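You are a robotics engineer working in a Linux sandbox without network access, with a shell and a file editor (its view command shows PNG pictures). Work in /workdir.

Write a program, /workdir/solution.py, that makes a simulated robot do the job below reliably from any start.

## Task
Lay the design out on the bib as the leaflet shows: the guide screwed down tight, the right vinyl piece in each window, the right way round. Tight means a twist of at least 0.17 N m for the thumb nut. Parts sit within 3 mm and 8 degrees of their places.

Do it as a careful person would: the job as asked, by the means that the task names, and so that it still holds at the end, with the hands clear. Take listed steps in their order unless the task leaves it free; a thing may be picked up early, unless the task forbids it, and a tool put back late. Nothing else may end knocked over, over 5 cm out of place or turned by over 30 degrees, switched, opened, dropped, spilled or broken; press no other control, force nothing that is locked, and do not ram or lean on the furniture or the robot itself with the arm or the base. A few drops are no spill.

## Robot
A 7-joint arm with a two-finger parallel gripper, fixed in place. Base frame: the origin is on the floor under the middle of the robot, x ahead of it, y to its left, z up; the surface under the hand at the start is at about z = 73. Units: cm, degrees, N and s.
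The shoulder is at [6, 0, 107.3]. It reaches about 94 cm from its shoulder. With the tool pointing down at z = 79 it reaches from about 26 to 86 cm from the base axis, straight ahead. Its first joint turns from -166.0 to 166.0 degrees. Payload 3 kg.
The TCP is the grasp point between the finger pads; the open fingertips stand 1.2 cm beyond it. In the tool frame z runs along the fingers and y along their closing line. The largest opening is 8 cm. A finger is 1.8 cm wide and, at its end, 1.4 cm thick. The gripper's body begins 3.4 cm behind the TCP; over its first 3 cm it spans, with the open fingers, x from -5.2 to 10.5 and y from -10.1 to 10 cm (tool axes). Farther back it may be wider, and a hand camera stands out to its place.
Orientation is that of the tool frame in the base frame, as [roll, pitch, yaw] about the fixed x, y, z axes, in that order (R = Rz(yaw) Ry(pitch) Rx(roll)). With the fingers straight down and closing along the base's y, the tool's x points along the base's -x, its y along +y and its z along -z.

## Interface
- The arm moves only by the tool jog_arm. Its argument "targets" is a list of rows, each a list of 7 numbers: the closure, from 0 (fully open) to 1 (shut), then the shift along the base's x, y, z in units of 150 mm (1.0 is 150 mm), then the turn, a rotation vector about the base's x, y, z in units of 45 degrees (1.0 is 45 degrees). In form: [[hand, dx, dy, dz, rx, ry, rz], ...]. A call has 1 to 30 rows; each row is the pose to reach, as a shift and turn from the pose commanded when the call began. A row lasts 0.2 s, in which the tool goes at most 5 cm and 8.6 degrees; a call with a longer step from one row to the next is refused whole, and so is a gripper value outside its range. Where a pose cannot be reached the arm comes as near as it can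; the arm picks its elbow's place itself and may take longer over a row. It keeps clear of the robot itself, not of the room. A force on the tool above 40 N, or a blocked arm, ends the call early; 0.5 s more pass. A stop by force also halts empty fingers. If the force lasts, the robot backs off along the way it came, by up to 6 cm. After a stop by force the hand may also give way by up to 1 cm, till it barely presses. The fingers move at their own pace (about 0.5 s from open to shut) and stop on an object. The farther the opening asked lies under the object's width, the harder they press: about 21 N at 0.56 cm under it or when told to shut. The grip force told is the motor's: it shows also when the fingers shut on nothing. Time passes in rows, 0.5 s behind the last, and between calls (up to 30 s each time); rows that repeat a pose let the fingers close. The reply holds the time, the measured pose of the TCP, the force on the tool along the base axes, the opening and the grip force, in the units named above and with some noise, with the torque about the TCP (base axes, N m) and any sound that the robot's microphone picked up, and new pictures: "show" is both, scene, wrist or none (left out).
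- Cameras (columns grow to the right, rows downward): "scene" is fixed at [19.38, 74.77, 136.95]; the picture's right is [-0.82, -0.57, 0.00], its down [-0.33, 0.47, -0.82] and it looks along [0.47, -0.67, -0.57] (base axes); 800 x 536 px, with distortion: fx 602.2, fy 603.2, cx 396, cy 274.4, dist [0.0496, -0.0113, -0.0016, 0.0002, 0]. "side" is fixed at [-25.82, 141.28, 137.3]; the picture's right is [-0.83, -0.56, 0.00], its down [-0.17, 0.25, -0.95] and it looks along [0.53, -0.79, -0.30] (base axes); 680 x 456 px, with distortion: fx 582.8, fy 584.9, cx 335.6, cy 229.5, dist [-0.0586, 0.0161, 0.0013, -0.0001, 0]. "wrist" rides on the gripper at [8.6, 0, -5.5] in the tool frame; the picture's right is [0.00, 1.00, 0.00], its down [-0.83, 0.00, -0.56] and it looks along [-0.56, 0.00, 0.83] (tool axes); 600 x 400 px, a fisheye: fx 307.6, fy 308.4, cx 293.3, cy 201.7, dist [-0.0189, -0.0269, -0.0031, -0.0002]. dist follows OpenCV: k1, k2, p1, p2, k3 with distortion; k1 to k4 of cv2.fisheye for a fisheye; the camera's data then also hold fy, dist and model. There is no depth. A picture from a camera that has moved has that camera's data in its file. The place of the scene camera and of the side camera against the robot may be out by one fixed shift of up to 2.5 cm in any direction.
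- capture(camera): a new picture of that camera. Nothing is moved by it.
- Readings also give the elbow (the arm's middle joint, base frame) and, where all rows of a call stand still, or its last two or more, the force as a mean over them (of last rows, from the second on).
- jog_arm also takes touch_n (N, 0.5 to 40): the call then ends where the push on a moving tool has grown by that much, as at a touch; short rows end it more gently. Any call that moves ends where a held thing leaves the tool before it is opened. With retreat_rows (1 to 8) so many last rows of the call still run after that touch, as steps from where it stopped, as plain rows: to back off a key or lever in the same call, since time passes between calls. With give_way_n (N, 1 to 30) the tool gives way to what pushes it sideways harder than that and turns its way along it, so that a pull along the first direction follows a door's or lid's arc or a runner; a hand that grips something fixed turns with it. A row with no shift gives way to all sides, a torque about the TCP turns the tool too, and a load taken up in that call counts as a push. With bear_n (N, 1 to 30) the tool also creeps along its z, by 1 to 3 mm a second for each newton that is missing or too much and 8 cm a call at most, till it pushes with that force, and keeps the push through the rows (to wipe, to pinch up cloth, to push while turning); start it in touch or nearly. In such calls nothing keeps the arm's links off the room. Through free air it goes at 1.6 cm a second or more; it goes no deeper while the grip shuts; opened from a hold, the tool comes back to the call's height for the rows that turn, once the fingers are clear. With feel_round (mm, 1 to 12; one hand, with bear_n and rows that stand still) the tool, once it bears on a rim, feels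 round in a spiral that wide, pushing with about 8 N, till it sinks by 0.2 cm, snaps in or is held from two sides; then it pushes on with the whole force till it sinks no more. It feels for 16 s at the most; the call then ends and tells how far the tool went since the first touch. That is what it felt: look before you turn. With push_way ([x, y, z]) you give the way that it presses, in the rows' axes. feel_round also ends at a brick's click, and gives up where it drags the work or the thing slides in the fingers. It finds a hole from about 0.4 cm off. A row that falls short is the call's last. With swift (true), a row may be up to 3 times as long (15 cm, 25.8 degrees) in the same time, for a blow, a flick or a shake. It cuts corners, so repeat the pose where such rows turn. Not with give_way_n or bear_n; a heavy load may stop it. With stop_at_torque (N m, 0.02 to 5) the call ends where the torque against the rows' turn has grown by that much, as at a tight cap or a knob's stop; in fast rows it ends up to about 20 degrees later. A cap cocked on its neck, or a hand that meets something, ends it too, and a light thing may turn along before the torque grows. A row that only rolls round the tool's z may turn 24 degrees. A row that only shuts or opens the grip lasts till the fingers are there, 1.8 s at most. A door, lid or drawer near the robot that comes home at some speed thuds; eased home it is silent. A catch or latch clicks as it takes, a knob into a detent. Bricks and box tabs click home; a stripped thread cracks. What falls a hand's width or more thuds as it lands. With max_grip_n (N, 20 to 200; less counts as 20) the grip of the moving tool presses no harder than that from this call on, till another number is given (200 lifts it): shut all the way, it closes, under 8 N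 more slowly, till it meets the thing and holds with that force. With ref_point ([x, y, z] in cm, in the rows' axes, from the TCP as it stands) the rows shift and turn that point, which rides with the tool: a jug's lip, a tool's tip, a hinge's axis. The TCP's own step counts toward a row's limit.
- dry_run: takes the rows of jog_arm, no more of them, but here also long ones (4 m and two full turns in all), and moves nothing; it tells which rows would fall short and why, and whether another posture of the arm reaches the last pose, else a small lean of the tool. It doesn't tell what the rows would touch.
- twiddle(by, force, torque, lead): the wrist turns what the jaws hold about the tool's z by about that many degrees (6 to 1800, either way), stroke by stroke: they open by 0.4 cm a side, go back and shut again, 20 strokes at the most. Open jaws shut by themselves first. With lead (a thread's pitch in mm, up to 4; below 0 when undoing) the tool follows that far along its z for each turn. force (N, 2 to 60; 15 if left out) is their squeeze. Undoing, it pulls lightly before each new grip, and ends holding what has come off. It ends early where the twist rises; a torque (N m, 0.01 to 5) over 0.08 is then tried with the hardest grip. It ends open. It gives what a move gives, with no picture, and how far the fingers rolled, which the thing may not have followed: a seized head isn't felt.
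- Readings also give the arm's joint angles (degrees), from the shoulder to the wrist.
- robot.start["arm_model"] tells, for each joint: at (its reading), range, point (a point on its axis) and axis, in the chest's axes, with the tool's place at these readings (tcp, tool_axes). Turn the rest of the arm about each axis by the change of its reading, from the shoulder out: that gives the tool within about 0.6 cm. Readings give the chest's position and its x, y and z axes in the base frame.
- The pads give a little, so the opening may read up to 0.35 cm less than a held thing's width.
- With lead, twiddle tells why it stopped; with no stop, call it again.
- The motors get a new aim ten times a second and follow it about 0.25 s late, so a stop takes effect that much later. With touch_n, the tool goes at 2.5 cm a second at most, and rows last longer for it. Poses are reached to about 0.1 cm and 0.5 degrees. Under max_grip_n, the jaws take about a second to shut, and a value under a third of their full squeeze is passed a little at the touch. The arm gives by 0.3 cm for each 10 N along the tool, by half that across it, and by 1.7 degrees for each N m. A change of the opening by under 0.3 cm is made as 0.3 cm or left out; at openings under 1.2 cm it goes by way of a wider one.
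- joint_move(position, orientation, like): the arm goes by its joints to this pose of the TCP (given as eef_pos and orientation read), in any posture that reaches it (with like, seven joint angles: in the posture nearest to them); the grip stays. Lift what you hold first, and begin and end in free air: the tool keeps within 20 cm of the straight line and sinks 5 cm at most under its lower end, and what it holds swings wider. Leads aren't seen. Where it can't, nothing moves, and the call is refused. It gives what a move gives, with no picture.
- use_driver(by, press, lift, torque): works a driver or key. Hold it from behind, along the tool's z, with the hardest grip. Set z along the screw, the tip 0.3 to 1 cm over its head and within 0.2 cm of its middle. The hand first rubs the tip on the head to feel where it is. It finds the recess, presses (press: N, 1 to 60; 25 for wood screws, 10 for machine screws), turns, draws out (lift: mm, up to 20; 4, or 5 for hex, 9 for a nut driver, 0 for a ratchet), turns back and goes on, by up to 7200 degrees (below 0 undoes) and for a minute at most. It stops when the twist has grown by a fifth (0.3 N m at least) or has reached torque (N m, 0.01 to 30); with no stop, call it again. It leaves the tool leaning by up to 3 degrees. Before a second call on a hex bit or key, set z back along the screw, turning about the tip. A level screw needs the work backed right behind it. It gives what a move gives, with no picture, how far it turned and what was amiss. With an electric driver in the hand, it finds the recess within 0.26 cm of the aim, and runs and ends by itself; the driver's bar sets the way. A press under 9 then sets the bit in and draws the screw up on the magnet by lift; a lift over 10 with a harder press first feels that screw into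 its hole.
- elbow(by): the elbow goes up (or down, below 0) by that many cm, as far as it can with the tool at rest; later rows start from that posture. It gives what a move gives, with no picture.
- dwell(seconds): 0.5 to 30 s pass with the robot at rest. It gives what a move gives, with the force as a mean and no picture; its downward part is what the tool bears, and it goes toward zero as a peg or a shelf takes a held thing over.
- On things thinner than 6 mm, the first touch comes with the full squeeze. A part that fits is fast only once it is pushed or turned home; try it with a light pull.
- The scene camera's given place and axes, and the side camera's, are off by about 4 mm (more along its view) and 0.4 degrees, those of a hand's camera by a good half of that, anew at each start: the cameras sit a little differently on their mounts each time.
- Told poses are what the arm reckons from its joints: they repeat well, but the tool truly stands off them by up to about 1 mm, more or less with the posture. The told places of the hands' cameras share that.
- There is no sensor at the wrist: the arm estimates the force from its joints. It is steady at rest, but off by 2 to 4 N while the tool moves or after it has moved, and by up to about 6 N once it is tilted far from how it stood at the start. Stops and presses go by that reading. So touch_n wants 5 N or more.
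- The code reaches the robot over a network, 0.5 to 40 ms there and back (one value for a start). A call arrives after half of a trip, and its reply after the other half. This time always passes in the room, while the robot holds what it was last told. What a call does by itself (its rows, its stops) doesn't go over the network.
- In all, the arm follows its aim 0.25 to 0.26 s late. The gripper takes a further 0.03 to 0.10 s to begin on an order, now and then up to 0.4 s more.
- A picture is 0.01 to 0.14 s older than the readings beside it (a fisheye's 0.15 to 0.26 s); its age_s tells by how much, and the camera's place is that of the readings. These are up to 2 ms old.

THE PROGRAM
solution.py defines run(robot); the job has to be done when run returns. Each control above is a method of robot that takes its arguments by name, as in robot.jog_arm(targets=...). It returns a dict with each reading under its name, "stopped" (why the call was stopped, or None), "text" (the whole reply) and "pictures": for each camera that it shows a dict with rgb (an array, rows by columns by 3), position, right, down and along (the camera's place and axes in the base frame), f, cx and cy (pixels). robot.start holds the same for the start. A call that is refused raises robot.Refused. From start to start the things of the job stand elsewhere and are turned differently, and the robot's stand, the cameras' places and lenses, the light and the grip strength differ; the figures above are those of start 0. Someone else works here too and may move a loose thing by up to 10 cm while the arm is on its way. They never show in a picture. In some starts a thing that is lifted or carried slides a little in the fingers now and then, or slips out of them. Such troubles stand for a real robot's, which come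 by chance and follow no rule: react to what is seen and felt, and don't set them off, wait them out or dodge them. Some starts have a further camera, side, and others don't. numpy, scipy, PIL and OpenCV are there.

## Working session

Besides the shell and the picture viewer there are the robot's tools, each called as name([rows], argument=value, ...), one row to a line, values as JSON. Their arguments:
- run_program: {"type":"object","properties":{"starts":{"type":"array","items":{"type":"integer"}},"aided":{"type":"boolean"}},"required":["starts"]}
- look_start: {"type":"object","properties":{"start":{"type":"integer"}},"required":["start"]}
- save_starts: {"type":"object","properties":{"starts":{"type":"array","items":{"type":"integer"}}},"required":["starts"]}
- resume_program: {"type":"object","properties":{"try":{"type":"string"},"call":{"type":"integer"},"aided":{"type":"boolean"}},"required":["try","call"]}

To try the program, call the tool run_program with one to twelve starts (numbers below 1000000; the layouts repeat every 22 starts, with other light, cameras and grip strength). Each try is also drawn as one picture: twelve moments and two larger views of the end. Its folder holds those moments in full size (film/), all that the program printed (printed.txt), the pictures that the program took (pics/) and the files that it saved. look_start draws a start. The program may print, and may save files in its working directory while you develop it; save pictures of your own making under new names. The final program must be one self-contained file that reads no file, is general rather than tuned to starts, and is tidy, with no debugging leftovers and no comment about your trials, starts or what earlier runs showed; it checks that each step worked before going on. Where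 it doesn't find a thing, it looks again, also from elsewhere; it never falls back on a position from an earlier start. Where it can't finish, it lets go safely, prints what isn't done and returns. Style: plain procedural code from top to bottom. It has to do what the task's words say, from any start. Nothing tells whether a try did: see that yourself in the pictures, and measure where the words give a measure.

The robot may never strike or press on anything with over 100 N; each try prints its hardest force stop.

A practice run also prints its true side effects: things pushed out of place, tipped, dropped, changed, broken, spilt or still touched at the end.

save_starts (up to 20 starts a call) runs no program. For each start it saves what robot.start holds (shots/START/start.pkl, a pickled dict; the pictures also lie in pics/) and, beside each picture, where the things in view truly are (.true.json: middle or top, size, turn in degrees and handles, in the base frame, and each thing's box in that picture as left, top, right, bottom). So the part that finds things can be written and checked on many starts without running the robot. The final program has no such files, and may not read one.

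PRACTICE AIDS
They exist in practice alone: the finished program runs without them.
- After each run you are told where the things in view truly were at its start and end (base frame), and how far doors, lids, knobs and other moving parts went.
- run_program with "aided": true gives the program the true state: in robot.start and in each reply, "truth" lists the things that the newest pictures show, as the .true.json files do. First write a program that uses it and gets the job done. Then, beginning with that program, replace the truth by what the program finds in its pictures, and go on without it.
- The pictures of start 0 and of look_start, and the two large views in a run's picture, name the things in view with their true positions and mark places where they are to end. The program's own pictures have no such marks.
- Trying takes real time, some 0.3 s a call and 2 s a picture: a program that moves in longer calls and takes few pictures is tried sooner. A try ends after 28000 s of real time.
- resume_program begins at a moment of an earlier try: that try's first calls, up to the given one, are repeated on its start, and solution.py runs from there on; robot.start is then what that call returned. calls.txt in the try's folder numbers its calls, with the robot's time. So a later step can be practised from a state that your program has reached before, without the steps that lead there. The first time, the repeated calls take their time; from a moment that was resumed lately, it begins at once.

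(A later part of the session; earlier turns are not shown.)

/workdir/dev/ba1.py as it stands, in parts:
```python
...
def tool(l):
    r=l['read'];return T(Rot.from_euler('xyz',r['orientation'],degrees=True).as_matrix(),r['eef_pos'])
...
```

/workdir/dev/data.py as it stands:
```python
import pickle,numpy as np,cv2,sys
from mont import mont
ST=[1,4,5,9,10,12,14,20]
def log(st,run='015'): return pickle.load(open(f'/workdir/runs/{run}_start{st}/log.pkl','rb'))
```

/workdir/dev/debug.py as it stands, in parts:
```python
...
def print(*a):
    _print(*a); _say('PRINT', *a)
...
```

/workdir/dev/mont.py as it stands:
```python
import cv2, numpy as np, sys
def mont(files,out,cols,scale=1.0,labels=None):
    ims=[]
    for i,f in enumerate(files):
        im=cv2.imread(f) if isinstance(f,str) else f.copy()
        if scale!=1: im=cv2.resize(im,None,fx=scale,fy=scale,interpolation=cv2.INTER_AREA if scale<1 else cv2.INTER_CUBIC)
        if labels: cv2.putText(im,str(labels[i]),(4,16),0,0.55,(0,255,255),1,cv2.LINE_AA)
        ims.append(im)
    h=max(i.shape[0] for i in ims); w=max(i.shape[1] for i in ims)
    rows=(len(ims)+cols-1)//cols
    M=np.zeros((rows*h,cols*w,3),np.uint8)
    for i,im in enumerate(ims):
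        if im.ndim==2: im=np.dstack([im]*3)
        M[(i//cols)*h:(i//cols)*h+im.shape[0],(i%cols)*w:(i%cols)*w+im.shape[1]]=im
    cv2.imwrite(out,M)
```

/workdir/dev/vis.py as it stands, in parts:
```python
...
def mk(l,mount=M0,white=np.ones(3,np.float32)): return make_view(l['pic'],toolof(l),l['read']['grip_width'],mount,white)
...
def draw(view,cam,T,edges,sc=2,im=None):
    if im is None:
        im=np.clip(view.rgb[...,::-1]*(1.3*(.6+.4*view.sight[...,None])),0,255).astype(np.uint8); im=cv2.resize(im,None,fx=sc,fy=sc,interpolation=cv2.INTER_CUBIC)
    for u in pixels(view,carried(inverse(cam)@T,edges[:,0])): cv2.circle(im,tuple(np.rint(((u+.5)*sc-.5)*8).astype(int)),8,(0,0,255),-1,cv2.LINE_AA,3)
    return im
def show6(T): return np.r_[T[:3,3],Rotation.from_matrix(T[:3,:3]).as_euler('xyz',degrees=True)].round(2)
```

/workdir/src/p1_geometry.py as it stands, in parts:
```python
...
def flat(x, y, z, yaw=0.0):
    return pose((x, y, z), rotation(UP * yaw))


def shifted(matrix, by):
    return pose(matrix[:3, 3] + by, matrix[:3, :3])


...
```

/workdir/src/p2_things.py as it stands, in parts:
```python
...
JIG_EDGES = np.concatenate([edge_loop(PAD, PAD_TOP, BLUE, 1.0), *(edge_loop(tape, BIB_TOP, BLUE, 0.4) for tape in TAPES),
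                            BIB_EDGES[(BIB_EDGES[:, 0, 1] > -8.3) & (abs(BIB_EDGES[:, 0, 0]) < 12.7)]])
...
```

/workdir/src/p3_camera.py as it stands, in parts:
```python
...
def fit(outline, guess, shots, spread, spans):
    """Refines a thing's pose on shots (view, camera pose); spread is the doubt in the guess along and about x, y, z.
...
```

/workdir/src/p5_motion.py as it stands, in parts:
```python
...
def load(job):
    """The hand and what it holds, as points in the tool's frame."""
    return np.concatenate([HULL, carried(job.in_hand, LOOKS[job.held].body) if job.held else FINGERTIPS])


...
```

```bash
cd /workdir && cat src/p5_motion.py
```

```text
# ---------------------------------------------------------------- moving the arm

def note(job, reading):
    job.reading = reading
    job.tool = pose(reading['eef_pos'], Rotation.from_euler('xyz', reading['orientation'], degrees=True).as_matrix())


def follow(job, poses, **options):
    """Runs through the poses and comes to rest; gives the reason if the robot stopped short."""
    for first in range(0, len(poses), 20):
        part = poses[first:first + 20] + poses[-1:] * (4 if first + 20 >= len(poses) else 0)
        rows = [[job.closure, *(step[:3, 3] - job.aim[:3, 3]) / 15, *turn_between(job.aim, step) / 45] for step in part]
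        note(job, job.robot.jog_arm(targets=np.array(rows).tolist(), **options))
        job.aim = job.tool if job.reading['stopped'] else part[-1]
        if job.reading['stopped']:
            return job.reading['stopped']
    return None


def move(job, *stops):
    """Goes through free air by way of these poses."""
    poses = []
    for start, goal in zip((job.aim, *stops), stops):
        if not np.allclose(start, goal):
            poses += route(start, goal, 3.0 if job.held else 4.5) + [goal]
    stopped = follow(job, poses)
    if stopped:
        raise Trouble(f'the arm stopped on its way ({stopped})')


def creep(job, goal, **options):
    """A short, exact move, in steps just long enough for the arm to follow each."""
    way, turn = goal[:3, 3] - job.aim[:3, 3], turn_between(job.aim, goal)
    count = max(1, int(np.linalg.norm(way) / 0.14), int(np.linalg.norm(turn) / 4))
    stopped = follow(job, [pose(job.aim[:3, 3] + way * part, rotation(turn * part) @ job.aim[:3, :3])
                           for part in np.arange(1, count + 1) / count], **options)
    job.aim = job.tool
    return stopped


def jaws(job, opening):
    job.closure = 1 - opening / 8
    follow(job, [job.aim])


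def room(job, points):
    """How far points stay off the leaflet, and above the trays' contents, the jig and the guide's knob."""
    gaps = [points[:, 2] - DESK - 2.6]
    if job.leaflet is not None:
        gaps.append(leaflet_gap(job, points))
    for frame, middle, half, top in ((job.jig, 0, (16, 11), 4.5), (job.guide, KNOB, (2, 2), KNOB_TOP)):
        if frame is not None:
            local = carried(inverse(frame), points) - middle
            gaps.append(np.maximum((abs(local[:, :2]) - half).max(1), local[:, 2] - top))
    return np.min(gaps)


def leaflet_gap(job, points):
    local = carried(inverse(job.leaflet), points)
    return np.maximum(local[:, 2], abs(local[:, 1]) - LEAFLET_WIDTH / 2)


def load(job):
    """The hand and what it holds, as points in the tool's frame."""
    return np.concatenate([HULL, carried(job.in_hand, LOOKS[job.held].body) if job.held else FINGERTIPS])


def strain(job, tool):
    """How awkward a pose is for the arm; infinite where it is out of reach or the hand's body would touch something."""
    beyond, wind = stretch(tool)
    if beyond > 0 or wind > WIND_PLAY or room(job, carried(tool, HULL)) < 0.5:
        return np.inf
    return (4 * max(0, 3 - leaflet_gap(job, carried(tool, HULL)).min()) + 4 * max(0, beyond + 1)
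            + max(0, wind + 12 - WIND_PLAY) + wind / 100)


def drawn_back(job, tool):
    """The pose, drawn toward the robot till it is within reach and clear of the leaflet."""
    while job.leaflet is not None and leaflet_gap(job, carried(tool, load(job))).min() < 2:
        tool = shifted(tool, (-0.5, 0, 0))
    return within_reach(tool)


def travel(job, goal):
    """Goes up, across and down to goal, by the lowest and straightest way that is clear."""
    points = load(job)
    for rise, back in sorted(product(np.arange(0, 16, 0.5), (0, 4, 8, 14)), key=lambda way: way[0] + way[1] / 4):
        height = max(job.aim[2, 3], goal[2, 3]) + rise
        start, end = (shifted(tool, UP * (height - tool[2, 3])) for tool in (job.aim, goal))
        stops = [start, shifted(start, (-back, 0, 0)), shifted(end, (-back, 0, 0)), end]
        if all(room(job, carried(tool, points)) > 0.8 for a, b in zip(stops, stops[1:]) for tool in [a] + route(a, b, 1.5, 6)):
            return move(job, *stops, goal)
    raise Trouble('no way there is clear')


# ---------------------------------------------------------------- looking

def snap(job):
    """A new picture from the hand, with the camera's pose."""
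    view = make_view(job.robot.capture(camera='wrist')['pictures']['wrist'], job.tool, job.reading['grip_width'],
                     job.mount, job.white)
    return view, job.tool @ job.mount


def look_at(job, place, distance, wind=0.0, pitch=-10.0):
    """A picture of a place from that distance; wind turns the camera round it, from the robot's side."""
    turn = hand(heading(outward(place)) + wind, pitch)
    ahead = job.mount[:3, 3] + distance * rotation((0, -26, 0)) @ UP
    travel(job, drawn_back(job, pose(place - turn @ ahead, turn)))
    return snap(job)


def survey(job):
    """Pictures of the whole desk from above, each time from other places."""
    aside, wind = ((0, 0), (12, 20), (-12, -20))[job.surveys % 3]
    job.surveys += 1
    job.views = []
    jaws(job, 8)
    for x, pitch, ys in ((42, -15, (-33, -5, 23, 50)), (62, -10, (50, 23, -5, -33))):
        for y in ys:
            travel(job, within_reach(pose((x, y + aside, DESK + 27), hand(wind, pitch))))
            job.views.append(snap(job)[0])


def over_jig(job, thing):
    return job.jig is not None and bool((abs(carried(inverse(job.jig), thing[:3, 3])[:2]) < PAD.max(0)).all())


def candidates(job, name, view, middle, radius):
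    """Matches for a thing that lies on the desk, in a tray or on the jig."""
    camera, rest = view.tool @ job.mount, DESK + LOOKS[name].rest
    if name == 'jig':
        return matches(name, view, camera, rest, middle, radius)
    return [(score, thing) for on_jig, z in ((False, rest + 0.3), (True, rest + BIB_TOP + 0.15))
            for score, thing in matches(name, view, camera, z, middle, radius)
            if over_jig(job, thing) == on_jig and all(apart(thing, done) > 1.2 for done in job.finished)]


def measure(name, guess, shots, doubt=0.4):
    """A lying thing's pose, fitted to pictures; None if they do not show it near the guess."""
    look = LOOKS[name]
    spans = [span for span in (12, 8, 5, 3) if span < 2 + 15 * doubt] + [2, 2]
    thing, share = fit(look.outline, guess, shots, (doubt, doubt, doubt, 2, 2, 8 * doubt), spans)
    return thing if share > 0.6 else None


def spot(job, name, place, attempt=0):
    """Looks at a place from close by; gives the thing's pose and the picture if it is there or near."""
    wind, pitch = ((0, -10), (60, -5), (-60, -5), (150, -10))[attempt % 4]
    jaws(job, 8)
    shot = look_at(job, place, LOOKS[name].distance, wind, pitch)
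    for _, guess in sorted(candidates(job, name, shot[0], place, 13), key=lambda match: -match[0]):
        thing = measure(name, guess, [shot], 0.7)
        if thing is not None:
            return thing, shot
    return None


def find(job, name):
    """Finds a thing: where it was last, then where the survey shows its like, then by new surveys."""
    for attempt in range(job.attempt, job.attempt + 4):
        found = [match for view in job.views
                 for match in candidates(job, name, view, (view.tool @ job.mount)[:3, 3] + (12, 0, 0), 22)]
        places = [thing[:3, 3] for _, thing in sorted(found, key=lambda match: -match[0])]
        places = [place for place in places if all(np.linalg.norm(place - old) > 2.5 for old in job.emptied)]
        places, visited = job.last_seen.get(name, []) + places, []
        for place in places:
            if len(visited) < 5 and all(np.linalg.norm(place - old) > 4 for old in visited):
                visited.append(place)
                sighting = spot(job, name, place, attempt)
                if sighting:
                    job.last_seen[name] = [sighting[0][:3, 3]]
                    return sighting
        if attempt > job.attempt:
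            job.emptied = []
            survey(job)
    raise Trouble(f'the {name} is nowhere to be seen')


def clutter(shot, place, offsets):
    """How much detail a picture shows at these offsets from a place; bare ground gives about 0."""
    view, camera = shot
    places = pixels(view, carried(inverse(camera), place + np.c_[offsets, np.zeros(len(offsets))]))
    grey = cv2.GaussianBlur(np.log(view.rgb + 10), (0, 0), 1.5)
    detail = np.hypot(*np.gradient(grey, axis=(0, 1))).max(2)
    return np.where(in_sight(view, places), map_coordinates(detail, places.T[::-1], order=1), 0.02).mean()
```

```bash
cd /workdir && cat src/p6_steps.py && cat dev/debug.py && cat build.sh
```

```text
# ---------------------------------------------------------------- picking up and setting down

def grasp_pose(name, thing, turn, pitch):
    """The tool on a thing's grip, turned against the thing and pitched, with the fingertips as high as ever."""
    hand_turn = hand(heading(thing[:3, 0]) + turn, pitch)
    tips = carried(thing, LOOKS[name].grip) + UP * 0.9 * abs(np.sin(np.radians(pitch)))
    return pose(tips - 1.2 * hand_turn[:, 2], hand_turn)


def skew(turn):
    """How far a closing line is off the thing's y."""
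    return wrapped(2 * turn) / 2


def plan_grasp(job, name, thing, target, shot):
    """The turn and pitch of the handiest grasp; a tab that is taken askew turns square to the jaws."""
    if name == 'nut':
        pads = np.array([(x, side * y, 0) for x, y, side in product((-1, 0, 1), np.arange(1.9, 3.4, 0.1), (-1, 1))])
        turns = {turn: 400 * clutter(shot, thing[:3, 3], carried(flat(0, 0, 0, heading(thing[:3, 0]) + turn), pads)[:, :2])
                 for turn in range(0, 360, 10)}
    elif name == 'guide':
        turns = {turn: 0.1 * abs(skew(turn)) for turn in range(0, 360, 5)}
    else:
        turns = {turn: abs(skew(turn)) for turn in range(0, 360, 5) if abs(skew(turn)) <= 35}
    best = (np.inf, 0, 0)
    for cost, turn, pitch in sorted((cost + abs(pitch) * (0.5 + abs(pitch) / 100), turn, pitch)
                                    for (turn, cost), pitch in product(turns.items(), range(-39, 40, 3))):
        if cost >= best[0]:
            break
        cost += strain(job, grasp_pose(name, thing, turn, pitch))
        if name != 'nut' and cost < best[0]:
            held_turn = turn if name == 'guide' else turn - skew(turn)
            cost += min(strain(job, grasp_pose(name, target, held_turn, pitch)), 200 if name == 'guide' else 25)
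        best = min(best, (cost, turn, pitch))
    if best[0] == np.inf:
        raise Trouble(f'the {name} is out of reach')
    return best[1:]


def check_hold(job):
    """Measures how the held thing sits in the fingers; gives the picture with that thing masked."""
    look, (view, camera) = LOOKS[job.held], snap(job)
    spread = (0.2, 0.1, 0.2, 2, 3, 2) if job.held == 'guide' else (0.15, 0.04, 0.15, 1, 3, 1)
    best = fit(look.outline, job.in_hand, [(view, job.mount)], spread, (8, 5, 3, 2, 2))
    if best[1] < 0.8:
        for slide, swing in product((0, 0.3, 0.6), (0, 4, -4, 9, -9, 16, -16)):
            guess = pose((0, 0, slide), rotation((0, swing, 0))) @ job.in_hand
            best = max(best, fit(look.outline, guess, [(view, job.mount)], spread, (12, 8, 5, 3, 2, 2)), key=lambda trial: trial[1])
    if best[1] < 0.5:
        raise Trouble(f'the {job.held} does not sit in the fingers')
    job.in_hand = best[0]
    hide(view, carried(inverse(job.mount) @ job.in_hand, look.body))
    return view, camera


def pick_up(job, name, target):
    """Finds a thing and takes it, in a way that suits the target if there is one such."""
    look = LOOKS[name]
    thing, shot = find(job, name)
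    turn, pitch = plan_grasp(job, name, thing, target, shot)
    askew = skew(turn) if name in WINDOWS else 0
    jaws(job, look.width + 1.2 + 1.8 * abs(np.sin(np.radians(askew))))
    for height in (6, 2.5):
        travel(job, shifted(grasp_pose(name, thing, turn, pitch), UP * height))
        shots = [shot, snap(job)]
        if measure(name, thing, shots[1:]) is None:
            raise Trouble(f'the {name} is no longer where it was')
        thing = fit(look.outline, thing, shots, (0.3, 0.3, 0.3, 1, 1, 3), (5, 3, 2, 2))[0]
        shot = shots[1]
    grasp = grasp_pose(name, thing, turn, pitch)
    creep(job, shifted(grasp, UP * 2))
    if creep(job, grasp, touch_n=8):
        if job.tool[2, 3] - grasp[2, 3] > 0.55:
            raise Trouble(f'the fingers met something beside the {name}')
        creep(job, shifted(job.tool, UP * 0.15))
    jaws(job, 0)
    job.held, job.source = name, job.tool
    job.emptied.append(thing[:3, 3])
    gripped = carried(inverse(job.tool), carried(thing, look.grip)) * (1, 0, 1)
    job.in_hand = pose(gripped, job.tool[:3, :3].T @ flat(0, 0, 0, heading(thing[:3, 0]) + askew)[:3, :3]) @ pose(-look.grip)
    if name == 'guide':
        job.guide = None
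    move(job, shifted(job.aim, UP * 1.5))
    check_hold(job)


def holding(job, target):
    """The tool's pose that has the held thing at target."""
    return target @ inverse(job.in_hand)


def hover(job, target, height):
    """Carries the held thing to that height over target and looks at how it sits."""
    travel(job, shifted(holding(job, target), UP * (height + 1.5)))
    check_hold(job)
    move(job, shifted(holding(job, target), UP * (height + 0.4)))
    creep(job, shifted(holding(job, target), UP * height))
    return check_hold(job)


def lower(job, target, height):
    """Lines the held thing up at that height over target, lowers it and lets go."""
    tool = holding(job, target)
    creep(job, shifted(tool, UP * (height - 0.2)))
    creep(job, tool, touch_n=8)
    if job.tool[2, 3] - tool[2, 3] > 0.3:
        raise Trouble(f'the {job.held} did not go down into its place')
    job.last_seen[job.held] = [target[:3, 3]]
    release(job)


def release(job):
    jaws(job, LOOKS[job.held].width + 0.7)
    job.held = None
    creep(job, shifted(job.aim, UP * 2.5))


def let_go(job):
    """After a mishap: sets down what is still held where it was taken from, and clears the hand."""
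    if job.held:
        job.last_seen[job.held] = [carried(job.source @ job.in_hand, (0, 0, 0)), carried(job.tool @ job.in_hand, (0, 0, 0))]
        travel(job, shifted(job.source, UP * 2))
        creep(job, job.source, touch_n=6)
        release(job)
    move(job, shifted(job.aim, UP * max(0, DESK + 12 - job.aim[2, 3])))


def take_anew(job, name, target):
    """Sets the held piece down on bare desk near the robot, and takes it again in a handier way."""
    yaws = heading(target[:3, 0]) + np.array([0, 30, -30, 60, -60, 90, -90, 180])
    middle = outward(job.jig[:3, 3]) * 38 + UP * DESK
    yaw = next(yaw for yaw in yaws if strain(job, shifted(holding(job, flat(*middle, yaw)), UP * 6)) < 4)
    travel(job, shifted(holding(job, flat(*middle, yaw)), UP * 9))
    shot = check_hold(job)
    ground = np.array([*product(np.arange(-4.5, 4.6, 0.25), repeat=2)])
    places = [flat(*middle + (x, y, 0), yaw) for x, y in product((-4, 0, 4), (-10, -5, 0, 5, 10))]
    place = min(places, key=lambda place: clutter(shot, place[:3, 3], ground) + strain(job, holding(job, place)) / 2000)
    hover(job, place, 0.8)
    lower(job, place, 0.8)
    pick_up(job, name, target)


# ---------------------------------------------------------------- the steps

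def get_bearings(job):
    """Surveys the desk, evens out the camera's colours and finds the leaflet."""
    job.white = np.ones(3, np.float32)
    survey(job)
    desk = np.median([view.rgb[100:250, 150:450] for view in job.views[:4]], (0, 1, 2))
    job.white = desk / desk.mean()
    for view in job.views:
        view.rgb /= job.white
    job.leaflet = find_leaflet([(view, view.tool @ job.mount) for view in job.views[4:]])
    if job.leaflet is None:
        raise Trouble('the leaflet is nowhere to be seen')


def calibrate(job):
    """Finds how the camera sits on the hand, from pictures of the guide from all round."""
    job.guide, _ = find(job, 'guide')
    sightings = []
    for wind, pitch, distance in ((-90, 0, 16), (-60, 18, 18), (0, -18, 23), (10, 0, 15),
                                  (80, -20, 22), (110, 15, 18), (185, 0, 16), (185, -22, 22)):
        view, camera = look_at(job, job.guide[:3, 3], distance, wind, pitch)
        guide = measure('guide', job.guide, [(view, camera)], 1.0)
        if guide is None:
            raise Trouble('the guide is no longer where it was')
        sightings.append((view.tool, inverse(camera) @ guide))

    def misses(change):
        mount, guide = nudged(job.mount, change[:6]), nudged(job.guide, change[6:])
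        seen = [tool @ mount @ in_camera for tool, in_camera in sightings]
        return np.concatenate([change[:3] / 0.5, change[3:6] / 0.4]
                              + [np.r_[(one - guide)[:3, 3] / 0.03, turn_between(guide, one) / 0.15] for one in seen])
    best = least_squares(misses, np.zeros(12), loss='soft_l1')
    if abs(best.fun[6:]).max() > 5:
        raise Trouble('the pictures of the guide do not agree')
    job.mount = nudged(job.mount, best.x[:6])


def remeasure_guide(job, shot):
    """Brings the seated guide's pose up to date on a close picture."""
    guide, share = fit(guide_outline, job.guide, [shot], (0.1, 0.1, 0.03, 0.05, 0.05, 0.3), (5, 3, 2, 2))
    if share < 0.5:
        raise Trouble('the guide is no longer where it was')
    job.guide = levelled(guide)


def inspect(job, place):
    """A picture of a place on the seated guide, on which the guide is measured anew."""
    jaws(job, 8)
    shot = look_at(job, place, 16, (0, 60, -60, 150)[job.attempt % 4])
    remeasure_guide(job, shot)
    return shot


def lies_at(name, target, shot, leeway):
    """Whether the picture shows the thing level, at the target's height and within leeway of it."""
    thing = measure(name, target, [shot], 0.2)
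    return (thing is not None and apart(thing, target) < leeway and abs(thing[2, 3] - target[2, 3]) < 0.25
            and slope(thing) < 4 and (name == 'nut' or abs(turn_between(target, thing)[2]) < 4))


def seat_guide(job):
    jig, shot = find(job, 'jig')
    job.jig = levelled(fit(jig_outline, jig, [shot, look_at(job, jig[:3, 3], 22, 90)], (0.3, 0.3, 0.3, 0.01, 0.01, 1), (5, 3, 2, 2))[0])
    pick_up(job, 'guide', job.jig @ SEAT)
    travel(job, drawn_back(job, holding(job, job.jig @ SEAT @ pose((0, -8, 7)))))
    job.jig, share = fit(jig_outline, job.jig, [check_hold(job)], (0.1, 0.1, 0.02, 0.01, 0.01, 0.2), (8, 5, 3, 2, 2))
    if share < 0.6:
        raise Trouble('the jig is no longer where it was')
    height = STUD_TOP - BIB_TOP + 0.7
    hover(job, job.jig @ SEAT, height)
    lower(job, job.jig @ SEAT, height)
    jaws(job, 8)
    shot = look_at(job, carried(job.jig @ SEAT, (0, 0, 0)), 20)
    guide = measure('guide', job.jig @ SEAT, [shot])
    if guide is None or abs(carried(inverse(job.jig @ SEAT) @ guide, [(*hole, 0) for hole in HOLES] + [KNOB])
                            - ([(*hole, 0) for hole in HOLES] + [KNOB])).max() > 0.25:
        raise Trouble('the guide does not sit on both studs')
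    job.guide = levelled(guide)


def nut_place(job, hole, height=0.0, yaw=0.0):
    return job.guide @ flat(*hole, height, yaw)


def fasten(job, hole):
    loose = 0.63
    nut = measure('nut', nut_place(job, hole, loose / 2), [inspect(job, nut_place(job, hole)[:3, 3])])
    if nut is None or apart(nut, nut_place(job, hole)) > 0.4:
        pick_up(job, 'nut', None)
        yaw = min(range(0, 360, 10), key=lambda yaw: strain(job, holding(job, nut_place(job, hole, loose, yaw))))
        remeasure_guide(job, hover(job, nut_place(job, hole, loose, yaw), 1.3))
        lower(job, nut_place(job, hole, loose, yaw), 1.3)
        nut = measure('nut', nut_place(job, hole, loose), [inspect(job, nut_place(job, hole)[:3, 3])])
        if nut is None or apart(nut, nut_place(job, hole)) > 0.4 or slope(nut) > 6:
            raise Trouble('the nut does not sit on its stud')
    place = nut_place(job, hole, np.clip(nut[2, 3] - job.guide[2, 3], 0, loose))[:3, 3]
    grasp = grasp_pose('nut', flat(*place, heading(outward(place))), WIND_MIDDLE, 0)
    jaws(job, 2 * NUT_RADIUS + 1.2)
    travel(job, shifted(grasp, UP * 2.5))
    if creep(job, grasp, touch_n=8):
        raise Trouble('the fingers met something beside the nut')
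    for _ in range(4):
        if twiddle(job, 1800, 0.19):
            break
    else:
        raise Trouble('the nut does not get tight')
    twiddle(job, 60, 0.26)
    creep(job, shifted(job.aim, UP * 2.5))
    shot = inspect(job, place)
    if not lies_at('nut', nut_place(job, hole), shot, 0.3):
        raise Trouble('the nut is not down on the guide')
    job.finished.append(nut_place(job, hole))
    job.last_seen['nut'] = []


def twiddle(job, by, torque):
    """Screws the nut on; tells whether the twist rose to torque."""
    note(job, job.robot.twiddle(by=by, force=20, torque=torque, lead=1.0))
    job.aim, job.closure = job.tool, 1 - job.reading['grip_width'] / 8
    return 'rose to the torque' in (job.reading['stopped'] or '')


def window(job, name):
    return job.guide @ pose((*WINDOWS[name], -GUIDE_THICKNESS))


def lay_piece(job, name):
    pick_up(job, name, window(job, name))
    if strain(job, holding(job, window(job, name))) == np.inf:
        take_anew(job, name, window(job, name))
    remeasure_guide(job, hover(job, window(job, name), 0.85))
    lower(job, window(job, name), 0.85)
    shot = inspect(job, window(job, name)[:3, 3])
    if not lies_at(name, window(job, name), shot, 0.2):
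        raise Trouble(f'the {name} does not lie in its window')


def persist(job, step, *arguments):
    """Does a step, and after a mishap does it again, up to six times."""
    for job.attempt in range(6):
        try:
            return step(job, *arguments)
        except Trouble as trouble:
            print(f'Mishap: {trouble}.')
            let_go(job)
    raise Trouble('it went wrong six times')


def run(robot):
    job = SimpleNamespace(robot=robot, closure=0.0, held=None, in_hand=None, source=None, attempt=0, surveys=0,
                          leaflet=None, jig=None, guide=None, last_seen={}, emptied=[], finished=[])
    note(job, robot.start)
    picture = robot.start['pictures']['wrist']
    job.aim = job.tool
    job.mount = inverse(job.tool) @ pose(picture['position'], Rotation.from_matrix(
        np.transpose([picture['right'], picture['down'], picture['along']])).as_matrix())
    steps = [('looking round', get_bearings), ('checking the camera', calibrate), ('the guide', seat_guide),
             *((f'nut {k + 1}', fasten, hole) for k, hole in enumerate(HOLES)),
             *((f'the {name}', lay_piece, name) for name in WINDOWS)]
    try:
        while steps:
            persist(job, *steps[0][1:])
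            steps.pop(0)
        print('Done.')
    except (Trouble, robot.Refused) as trouble:
        print(f'Stopped, as {trouble}. Not done:', ', '.join(step[0] for step in steps))
    move(job, within_reach(shifted(job.aim, UP * (DESK + 24 - job.aim[2, 3]))))


# ================================================================ development only
import pickle as _pickle, traceback as _traceback, sys as _sys
_LOG = []
_run, _snap, _fit, _persist, _follow, _plan, _twiddle, _lies = run, snap, fit, persist, follow, plan_grasp, twiddle, lies_at
_JOB = [None]
np.set_printoptions(suppress=True, linewidth=200, precision=2)
_trace = open('trace.txt', 'w')
def _say(*a):
    _trace.write(' '.join(str(x) for x in a) + '\n'); _trace.flush()
def _six(T): return np.r_[T[:3, 3], Rotation.from_matrix(T[:3, :3]).as_euler('xyz', degrees=True)]
def _stack(): return '>'.join(f.name for f in _traceback.extract_stack()[:-2] if f.name in globals() and f.name not in ('run', 'persist', 'snap', 'fit'))
class _Spy:
    def __init__(s, r): s.r = r; s.start = r.start; s.Refused = r.Refused; s.n = 0
    def __getattr__(s, k):
        def call(**a):
            s.n += 1; s.last = getattr(s.r, k)(**a); return s.last
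        return call
def snap(job):
    shot = _snap(job); r = job.robot.last
    _LOG.append(dict(tag=_stack(), pic=r['pictures']['wrist'], read={k: v for k, v in job.reading.items() if k not in ('pictures', 'arm_model')},
                     truth=r.get('truth'), mount=job.mount, white=job.white, held=job.held, in_hand=job.in_hand))
    _say('#%d call %d' % (len(_LOG) - 1, job.robot.n), _stack(), _six(job.tool), 'w', job.reading['grip_width'])
    return shot
def fit(outline, guess, shots, spread, spans):
    T, q = _fit(outline, guess, shots, spread, spans)
    _say('     fit', outline.__name__[:5], _sys._getframe(1).f_code.co_name, len(shots), 'q %.2f' % q, _six(T), 'd', T[:3, 3] - guess[:3, 3], turn_between(guess, T))
    return T, q
def persist(job, step, *a):
    _JOB[0] = job
    _say('==', step.__name__, a, 'call', job.robot.n, 'clock', job.reading['clock'])
    return _persist(job, step, *a)
def follow(job, poses, **o):
    r = _follow(job, poses, **o)
    if poses:
        e = job.tool[:3, 3] - poses[-1][:3, 3]
        if r or np.linalg.norm(e) > .15: _say('  !! call', job.robot.n, _stack(), r, e, job.reading.get('mean force'), 'w', job.reading['grip_width'], np.round(stretch(poses[-1]), 1))
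    t = [l for l in job.reading['text'].split('\n') if 'sound' in l or 'heard' in l]
    if t: _say('  SOUND', t)
    return r
def plan_grasp(job, name, *a):
    r = _plan(job, name, *a); _say('  PLAN', name, r); return r
def twiddle(job, *a):
    r = _twiddle(job, *a); _say('  TW', a, job.reading['fingers rolled'], job.reading['stopped'], _six(job.tool)); return r
def lies_at(name, target, shot, leeway):
    r = _lies(name, target, shot, leeway); _say('  LIES', name, r); return r
_print = print
def print(*a):
    _print(*a); _say('PRINT', *a)
def run(robot):
    try:
        _run(_Spy(robot))
    finally:
        _say('END clock', _JOB[0].reading['clock'], 'mount', _six(_JOB[0].mount))
        _pickle.dump(_LOG, open('log.pkl', 'wb'))
#!/bin/sh
cd /workdir
if [ "$1" = final ]; then cat src/p[1-6]_*.py > solution.py; else cat src/p[1-6]_*.py dev/debug.py > solution.py; fi
python -c "import solution"
```

```bash
cd /workdir && cat runs/017_start1/trace.txt | cut -c1-220 | head -90; cat runs/017_start1/calls.txt | sed -n 15,26p | cut -c1-250
```

```text
== get_bearings () call 0 clock 0.0
#0 call 3 get_bearings>survey [ 42.01 -33.02 100.01 179.9  -14.9  179.9 ] w 7.99
#1 call 5 get_bearings>survey [ 41.99  -5.04  99.95 179.9  -14.9  179.9 ] w 7.99
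#2 call 7 get_bearings>survey [ 41.98  23.02 100.01 179.9  -14.9  179.9 ] w 7.99
#3 call 9 get_bearings>survey [ 41.98  50.    99.96 179.9  -14.9  179.9 ] w 7.99
#4 call 11 get_bearings>survey [ 61.95  49.91 100.   179.9   -9.8  179.7 ] w 7.99
#5 call 13 get_bearings>survey [ 61.99  22.96  99.98 180.   -10.   179.8 ] w 7.99
#6 call 15 get_bearings>survey [ 61.97  -5.02 100.   180.   -10.   179.8 ] w 7.99
#7 call 17 get_bearings>survey [ 62.03 -33.03 100.01 180.   -10.   179.8 ] w 7.99
== calibrate () call 17 clock 28.9
  !! call 20 calibrate>find>spot>look_at>travel>move None [-0.36 -0.67  0.02] [-0.82, -0.08, -0.45] w 7.99 [-0. 45.]
#8 call 21 calibrate>find>spot>look_at [  67.32   44.11   87.93  179.9    -9.9  -144.3 ] w 7.99
     fit guide measure 1 q 0.99 [ 69.67  46.53  73.94   0.03   0.11 177.9 ] d [-0.15 -0.16  0.24] [-0.03 -0.11 -2.1 ]
  !! call 22 calibrate>look_at>travel>move None [-0.32 -0.73 -0.  ] [-0.89, 0.44, -0.34] w 7.99 [ -1.2 133.9]
#9 call 23 calibrate>look_at [ 70.19  44.57  82.77 180.    -0.2  125.8 ] w 7.99
     fit guide measure 1 q 0.99 [ 69.68  46.49  73.9    0.08  -0.04 177.83] d [ 0.01 -0.04 -0.04] [-0.05  0.15 -0.07]
  !! call 24 calibrate>look_at>travel>move None [-0.34 -0.72  0.03] [-0.64, -0.47, 1.11] w 7.99 [ -5.3 112.8]
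#10 call 25 calibrate>look_at [ 66.84  46.86  84.27 179.7   18.   155.8 ] w 7.99
     fit guide measure 1 q 0.97 [ 69.66  46.5   73.94   0.01  -0.02 177.78] d [-0.01 -0.03 -0.01] [ 0.02  0.12 -0.11]
  !! call 26 calibrate>look_at>travel>move None [-0.33 -0.72  0.02] [-0.01, 0.25, 0.52] w 7.99 [-0. 45.]
#11 call 27 calibrate>look_at [  64.65   42.33   88.83 -180.    -17.7  -144.4 ] w 7.99
     fit guide measure 1 q 0.99 [ 69.68  46.51  73.95   0.08   0.15 177.87] d [ 0.02 -0.02  0.01] [-0.06 -0.04 -0.03]
  !! call 28 calibrate>look_at>travel>move None [-0.36 -0.68 -0.  ] [1.11, 0.08, 0.51] w 7.99 [-0.  35.2]
#12 call 29 calibrate>look_at [  69.99   46.7    81.87 -180.      0.   -134.1 ] w 7.99
     fit guide measure 1 q 0.99 [ 69.64  46.54  73.94  -0.09   0.05 177.84] d [-0.03  0.01 -0.  ] [ 0.12  0.06 -0.05]
  !! call 30 calibrate>look_at>travel>move None [-0.33 -0.7  -0.03] [1.19, 0.13, -1.24] w 7.99 [-0.  28.3]
#13 call 31 calibrate>look_at [  66.52   48.29   87.67 -179.9   -20.1   -64.4 ] w 7.99
     fit guide measure 1 q 0.99 [ 69.62  46.54  73.88  -0.32  -0.05 177.88] d [-0.05  0.01 -0.07] [ 0.36  0.15 -0.02]
  !! call 32 calibrate>look_at>travel>move None [-0.34 -0.68 -0.02] [-0.18, 0.31, 0.6] w 7.99 [-0.  69.8]
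#14 call 33 calibrate>look_at [ 69.64  43.64  84.35 180.    15.2  -34.3 ] w 7.99
     fit guide measure 1 q 0.99 [ 69.61  46.51  73.94  -0.16  -0.05 177.83] d [-0.05 -0.02 -0.  ] [ 0.19  0.15 -0.07]
  !! call 34 calibrate>look_at>travel>move None [-0.34 -0.72  0.05] [-1.38, 0.64, 0.32] w 7.99 [ -2.6 140.1]
#15 call 35 calibrate>look_at [  68.18   44.86   82.82 -179.9     0.1    40.9 ] w 7.99
     fit guide measure 1 q 0.99 [ 69.65  46.47  73.93  -0.1   -0.06 177.84] d [-0.02 -0.06 -0.02] [ 0.13  0.17 -0.06]
  !! call 36 calibrate>look_at>travel>move None [-0.35 -0.71 -0.02] [0.3, 0.71, 0.48] w 7.99 [-12.6 141.3]
#16 call 37 calibrate>look_at [  66.08   43.04   87.54 -179.9   -21.8    40.7 ] w 7.99
     fit guide measure 1 q 0.99 [ 69.61  46.47  73.9    0.04  -0.18 177.9 ] d [-0.06 -0.06 -0.05] [-0.    0.29 -0.  ]
== seat_guide () call 37 clock 71.4
  !! call 38 seat_guide>find>spot>jaws None [-0.35 -0.71 -0.02] [0.34, 0.73, 0.46] w 7.99 [-12.6 141.3]
  !! call 40 seat_guide>find>spot>look_at>travel>move None [-0.33 -0.65  0.02] [0.54, 1.25, -0.07] w 7.99 [-9.9 45. ]
#17 call 41 seat_guide>find>spot>look_at [  71.23    9.25   89.16 -179.8   -10.   -171.8 ] w 7.99
     fit jig_o measure 1 q 0.93 [ 70.87   9.82  73.06   0.03  -0.1  -86.95] d [0.09 0.04 0.06] [-0.1  -0.04  1.05]
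  !! call 42 seat_guide>look_at>travel>move None [-0.35 -0.69  0.01] [-0.34, -1.01, 0.74] w 7.99 [-14.3  40.8]
#18 call 43 seat_guide>look_at [  70.31   10.46   87.29 -179.9    -9.9   -81.8 ] w 7.99
     fit jig_o seat_guide 2 q 0.95 [ 70.87   9.82  73.07   0.03  -0.1  -86.99] d [ 0. -0.  0.] [ 0.    0.   -0.04]
  !! call 44 seat_guide>pick_up>find>spot>jaws None [-0.35 -0.69  0.  ] [-0.35, -1.13, 0.99] w 7.99 [-14.3  40.8]
  !! call 45 seat_guide>pick_up>find>spot>look_at>travel>move None [-0.38 -0.7   0.01] [-0.78, -0.05, 0.97] w 7.99 [-0. 45.]
#19 call 46 seat_guide>pick_up>find>spot>look_at [  67.14   44.27   88.17  179.8   -10.   -144.  ] w 7.99
     fit guide measure 1 q 0.99 [ 69.63  46.49  73.89  -0.01  -0.04 177.96] d [-0.04 -0.03  0.19] [ 0.01  0.04 -2.04]
  PLAN guide (120, 0)
  !! call 47 seat_guide>pick_up>jaws None [-0.38 -0.69  0.01] [-0.53, -0.11, 0.97] w 3.0 [-0. 45.]
  !! call 48 seat_guide>pick_up>travel>move None [-0.36 -0.73  0.05] [-0.45, -0.13, -0.15] w 3.0 [ -5.1 139.1]
#20 call 49 seat_guide>pick_up [ 69.03  38.97  81.29 179.9   -0.1  117.8 ] w 3.0
     fit guide measure 1 q 0.98 [ 69.64  46.5   73.9    0.03   0.03 177.98] d [0.02 0.01 0.01] [-0.04 -0.07  0.01]
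     fit guide pick_up 2 q 0.99 [ 69.64  46.5   73.9    0.01   0.03 177.97] d [0.01 0.   0.  ] [-0.02 -0.07  0.01]
  !! call 50 seat_guide>pick_up>travel>move None [-0.36 -0.72  0.06] [0.78, 0.04, 1.4] w 3.0 [ -4.7 139.1]
#21 call 51 seat_guide>pick_up [ 69.04  38.98  77.81 179.9   -0.1  117.8 ] w 3.0
     fit guide measure 1 q 0.98 [ 69.71  46.53  73.89   0.03   0.01 178.12] d [ 0.07  0.03 -0.01] [-0.02  0.03  0.14]
     fit guide pick_up 2 q 0.91 [ 69.68  46.52  73.89   0.    -0.   178.04] d [ 0.04  0.02 -0.  ] [0.01 0.03 0.06]
  !! call 52 seat_guide>pick_up>creep None [-0.34 -0.67  0.57] [-3.32, -1.36, 8.74] w 2.93 [ -4.6 139. ]
  !! call 53 seat_guide>pick_up>creep stopped in row 4: the force on the tool changed by as much as was asked; the commanded pose now lies on the row's line, as far along as the tool got [-0.2  -0.57  2.55] None w 2.98 [
PRINT Mishap: the fingers met something beside the guide.
#22 call 58 seat_guide>find>spot>look_at [  70.72    9.24   89.16  180.     -4.8  -111.5 ] w 7.99
     fit jig_o measure 1 q 0.99 [ 70.88   9.78  73.06  -0.59   0.1  -86.87] d [ 0.01 -0.34  0.06] [0.07 0.59 1.13]
#23 call 60 seat_guide>look_at [ 70.74  11.12  87.26 180.   -10.   -81.5 ] w 7.99
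     fit jig_o seat_guide 2 q 0.99 [ 70.88   9.79  73.07  -0.58   0.1  -86.91] d [0.   0.01 0.  ] [ 0.   -0.   -0.04]
#24 call 63 seat_guide>pick_up>find>spot>look_at [ 69.63  46.6   88.1  179.9   -4.9  -83.7 ] w 7.99
     fit guide measure 1 q 0.99 [ 69.86  46.66  73.89  -0.05  -0.01 178.27] d [-0.07 -0.14  0.19] [ 0.05  0.01 -1.73]
  PLAN guide (120, 0)
#25 call 67 seat_guide>pick_up [  69.71   39.84   81.15 -179.9    -0.1   118.4 ] w 3.0
     fit guide measure 1 q 0.99 [ 69.88  46.68  73.88   0.     0.08 178.25] d [ 0.02  0.02 -0.01] [-0.06 -0.09 -0.02]
     fit guide pick_up 2 q 0.99 [ 69.87  46.67  73.88  -0.1    0.07 178.26] d [ 0.01  0.01 -0.01] [ 0.04 -0.08 -0.01]
#26 call 69 seat_guide>pick_up [  69.74   39.84   77.65 -179.9    -0.1   118.4 ] w 3.0
     fit guide measure 1 q 0.99 [ 69.88  46.67  73.9   -0.01   0.07 178.25] d [ 0.01 -0.    0.02] [-0.09  0.   -0.01]
     fit guide pick_up 2 q 0.99 [ 69.88  46.68  73.89   0.02   0.06 178.25] d [0.01 0.01 0.01] [-0.12  0.01 -0.02]
#27 call 74 seat_guide>pick_up>check_hold [  69.64   39.94   76.66 -179.9     0.3   118.  ] w 1.8
     fit guide check_hold 1 q 0.83 [  5.9    3.37   1.25 179.87   0.19 -60.47] d [ 0.03 -0.   -0.01] [ 0.    0.01 -0.22]
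#28 call 77 seat_guide>check_hold [  70.94    9.8    84.08  179.8     0.4  -147.8 ] w 1.8
     fit guide check_hold 1 q 0.93 [  5.91   3.37   1.25 179.96   0.12 -60.54] d [ 0.   -0.01  0.01] [-0.02 -0.11 -0.07]
     fit jig_o seat_guide 1 q 0.40 [ 70.82   9.79  73.06  -0.     0.   -87.11] d [-0.06 -0.   -0.  ] [ 0.    0.   -0.19]
PRINT Mishap: the jig is no longer where it was.
#29 call 86 seat_guide>find>spot>look_at [  70.52   10.25   89.21 -179.9    -4.7   128.4 ] w 7.99
     fit jig_o measure 1 q 0.99 [ 70.88   9.86  73.1   -0.46  -0.02 -87.09] d [0.   0.08 0.1 ] [-0.04  0.46  0.91]
#30 call 89 seat_guide>look_at [ 70.67  11.16  87.33 179.8   -9.8  -81.2 ] w 7.99
     fit jig_o seat_guide 2 q 0.95 [ 70.89   9.83  73.06  -0.45  -0.02 -87.01] d [ 0.   -0.03 -0.04] [ 0.   -0.01  0.08]
#31 call 93 seat_guide>pick_up>find>spot>look_at [  69.86   46.59   88.16 -179.8    -4.7   156.2 ] w 7.99
     fit guide measure 1 q 0.99 [ 69.8   46.71  73.87  -0.01  -0.04 178.3 ] d [-0.04  0.01  0.17] [ 0.01  0.04 -1.7 ]
  PLAN guide (120, 0)
#32 call 96 seat_guide>pick_up [  69.58   39.9    81.2  -179.9     0.3   118.5 ] w 2.98
     fit guide measure 1 q 0.99 [ 69.82  46.7   73.9   -0.03   0.03 178.34] d [ 0.02 -0.    0.03] [ 0.02 -0.08  0.04]
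15 25.6 s capture
16 28.9 s jog_arm
17 29.0 s capture
18 32.3 s jog_arm
19 37.0 s jog_arm
20 39.8 s jog_arm
21 39.8 s capture
22 45.0 s jog_arm
23 45.0 s capture
24 48.3 s jog_arm
25 48.3 s capture
26 52.7 s jog_arm
```

```bash
cd /workdir && cat dev/pics.py; ls dev; ls runs/017_start1; python dev/pics.py 017_start1 28 35
```

```text
import sys,pickle,cv2,numpy as np
sys.path.insert(0,'/workdir/dev')
from mont import mont
L=pickle.load(open(f'/workdir/runs/{sys.argv[1]}/log.pkl','rb'))
ks=[int(a) for a in sys.argv[2:]]
mont([L[k]['pic']['rgb'][...,::-1] for k in ks],'/workdir/dev/a.png',min(3,len(ks)),1 if len(ks)>2 else 1.5,[f"{k} {L[k]['tag']}" for k in ks])
a.png
b.png
ba1.py
c.png
cal0.py
data.py
debug.py
f1.py
feas.py
feas2.py
geo.py
glyphs.pkl
jigortho.npy
leaf.py
leaf2.py
m0.png
m1.png
m2.png
m3.png
mont.py
mounts.pkl
mounts16.pkl
o1.py
o2.py
o3.py
o4.py
pics.py
poses.pkl
pt.pkl
show.py
t1.py
t10.py
t11.py
t12.py
t13.py
t2.py
t3.py
t4.py
t5.py
t6.py
t7.py
t8.py
t9.py
tab.py
vis.py
x1.py
x10.py
x2.py
x3.py
x4.py
x5.py
x6.py
x7.py
x8.py
x9.py
xlib.py
xmove.py
calls.txt
film
film.png
log.pkl
pics
printed.txt
solution.py
trace.txt
```

View /workdir/dev/a.png

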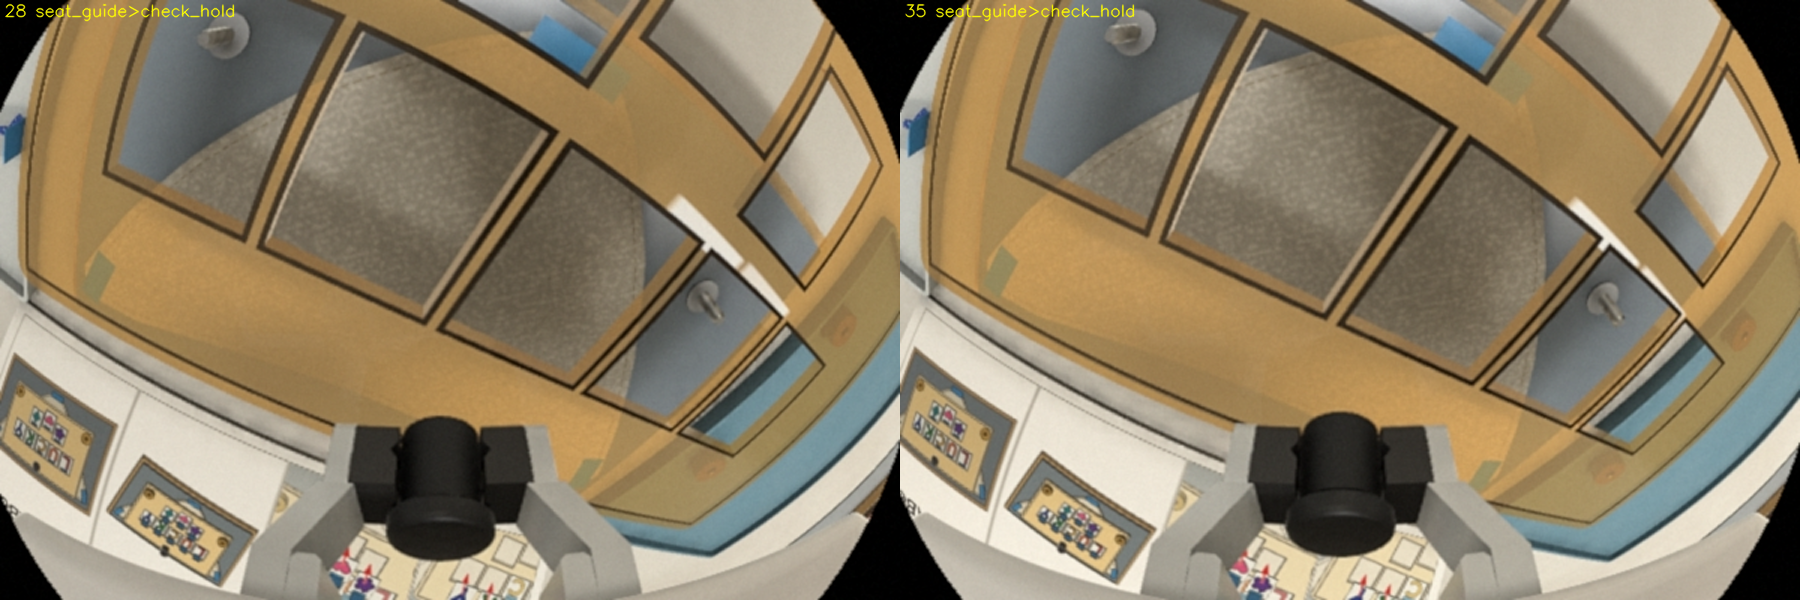

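```bash
cd /workdir && python - <<'E'
import pickle
L=pickle.load(open('runs/017_start1/log.pkl','rb'))
print(L[8]['read']['text']); print(L[8]['read'].keys())
E
cat dev/vis.py
```

```text
clock: 39.8
eef_pos: [67.32, 44.11, 87.93]
orientation: [179.9, -9.9, -144.3]
ft_force: [-0.9, -0.2, -0.4]
mean force: [-0.82, -0.08, -0.45]
moment: [-0.04, -0.21, -0.07]
grip_width: 7.99
finger_force: 0.0
joint angles: [35.2, 60.6, 0.9, 50.0, -0.7, 79.3, 0.3]
elbow: [31.71, 18.32, 115.6]
joints allow a turn about the tool's z of: [130.0, -220.0]
chest position: [0.01, 0.01, 107.31]
chest axes: [[1.0, 0.0, 0.0], [0.0, 1.0, 0.0], [0.0, 0.0, 1.0]]
dict_keys(['stopped', 'text', 'clock', 'eef_pos', 'orientation', 'ft_force', 'mean force', 'moment', 'grip_width', 'finger_force', 'joint angles', 'elbow', "joints allow a turn about the tool's z of", 'chest position', 'chest axes', 'truth'])
import sys,glob
sys.path.insert(0,'/workdir/dev')
from data import *
for f in sorted(glob.glob('/workdir/src/p[1-4]_*.py')): exec(compile(open(f).read(),f,'exec'))
np.set_printoptions(suppress=True,linewidth=180,precision=3)
a_=np.radians(34.2)
M0=pose([8.56,0,-5.56],np.array([[0,1,0],[-np.cos(a_),0,-np.sin(a_)],[-np.sin(a_),0,np.cos(a_)]]).T)
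def toolof(l): r=l['read'];return pose(r['eef_pos'],Rotation.from_euler('xyz',r['orientation'],degrees=True).as_matrix())
def mk(l,mount=M0,white=np.ones(3,np.float32)): return make_view(l['pic'],toolof(l),l['read']['grip_width'],mount,white)
def tp(t): return flat(*t['centre'][:2],t['foot_top_z'][0],t['yaw'])
def draw(view,cam,T,edges,sc=2,im=None):
    if im is None:
        im=np.clip(view.rgb[...,::-1]*(1.3*(.6+.4*view.sight[...,None])),0,255).astype(np.uint8); im=cv2.resize(im,None,fx=sc,fy=sc,interpolation=cv2.INTER_CUBIC)
    for u in pixels(view,carried(inverse(cam)@T,edges[:,0])): cv2.circle(im,tuple(np.rint(((u+.5)*sc-.5)*8).astype(int)),8,(0,0,255),-1,cv2.LINE_AA,3)
    return im
def show6(T): return np.r_[T[:3,3],Rotation.from_matrix(T[:3,:3]).as_euler('xyz',degrees=True)].round(2)
```

```bash
cd /workdir && cat > dev/t14.py <<'E'
from vis import *
import pickle
L=pickle.load(open('/workdir/runs/017_start1/log.pkl','rb'))
print([t for t in L[28]['truth'] if 'jig' in t['name']])
J=flat(70.88,9.82,73.06,-87)
rng=np.random.default_rng(0)
for k,l in enumerate(L):
    if l['tag']=='seat_guide>check_hold':
        v=mk(l,l['mount'],l['white']); cam=v.tool@l['mount']
        T,q=fit(jig_outline,J,[(v,cam)],(0.1,0.1,0.02,0.01,0.01,0.2),(5,3,2,2))
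        qs=[]
        for _ in range(12):
            a=rng.uniform(0,6.3); r=rng.choice([.5,1,3,6])
            qs.append((r,round(fit(jig_outline,shifted(J,(r*np.cos(a),r*np.sin(a),0)),[(v,cam)],(0.1,0.1,0.02,0.01,0.01,0.2),(5,3,2,2))[1],2)))
        print(k,show6(T),round(q,2),[(float(a),float(b)) for a,b in sorted(qs)])
        if k==28: cv2.imwrite('a.png',draw(v,cam,T,JIG_EDGES))
E
cd dev && python t14.py
```

```text
[{'name': 'pressing jig', 'centre': [70.9, 9.8, 75.0], 'size': [32.0, 22.0, 4.1], 'yaw': -87.0, 'tilt': 0, 'foot_top_z': [73.0, 77.1]}]
28 [ 70.85   9.8   73.06  -0.    -0.   -86.92] 0.8 [(0.5, 0.26), (0.5, 0.8), (0.5, 0.81), (1.0, 0.24), (1.0, 0.25), (3.0, 0.06), (3.0, 0.13), (3.0, 0.19), (6.0, 0.13), (6.0, 0.14), (6.0, 0.17), (6.0, 0.21)]
35 [ 70.86   9.81  73.07  -0.     0.   -86.98] 0.8 [(0.5, 0.8), (1.0, 0.22), (1.0, 0.23), (1.0, 0.24), (1.0, 0.3), (1.0, 0.39), (3.0, 0.07), (3.0, 0.07), (3.0, 0.08), (3.0, 0.19), (6.0, 0.14), (6.0, 0.14)]
42 [ 70.87   9.82  73.06  -0.    -0.   -86.94] 0.77 [(0.5, 0.58), (1.0, 0.18), (1.0, 0.19), (1.0, 0.34), (3.0, 0.07), (3.0, 0.11), (3.0, 0.14), (3.0, 0.14), (6.0, 0.1), (6.0, 0.14), (6.0, 0.17), (6.0, 0.25)]
49 [ 70.86   9.81  73.06  -0.    -0.   -86.98] 0.79 [(0.5, 0.3), (0.5, 0.78), (0.5, 0.79), (1.0, 0.25), (3.0, 0.13), (3.0, 0.19), (3.0, 0.2), (3.0, 0.24), (6.0, 0.08), (6.0, 0.09), (6.0, 0.13), (6.0, 0.22)]
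56 [ 70.85   9.83  73.06  -0.     0.   -86.93] 0.83 [(0.5, 0.81), (0.5, 0.82), (0.5, 0.82), (1.0, 0.22), (1.0, 0.3), (1.0, 0.3), (1.0, 0.33), (3.0, 0.21), (3.0, 0.23), (3.0, 0.26), (6.0, 0.15), (6.0, 0.2)]
```

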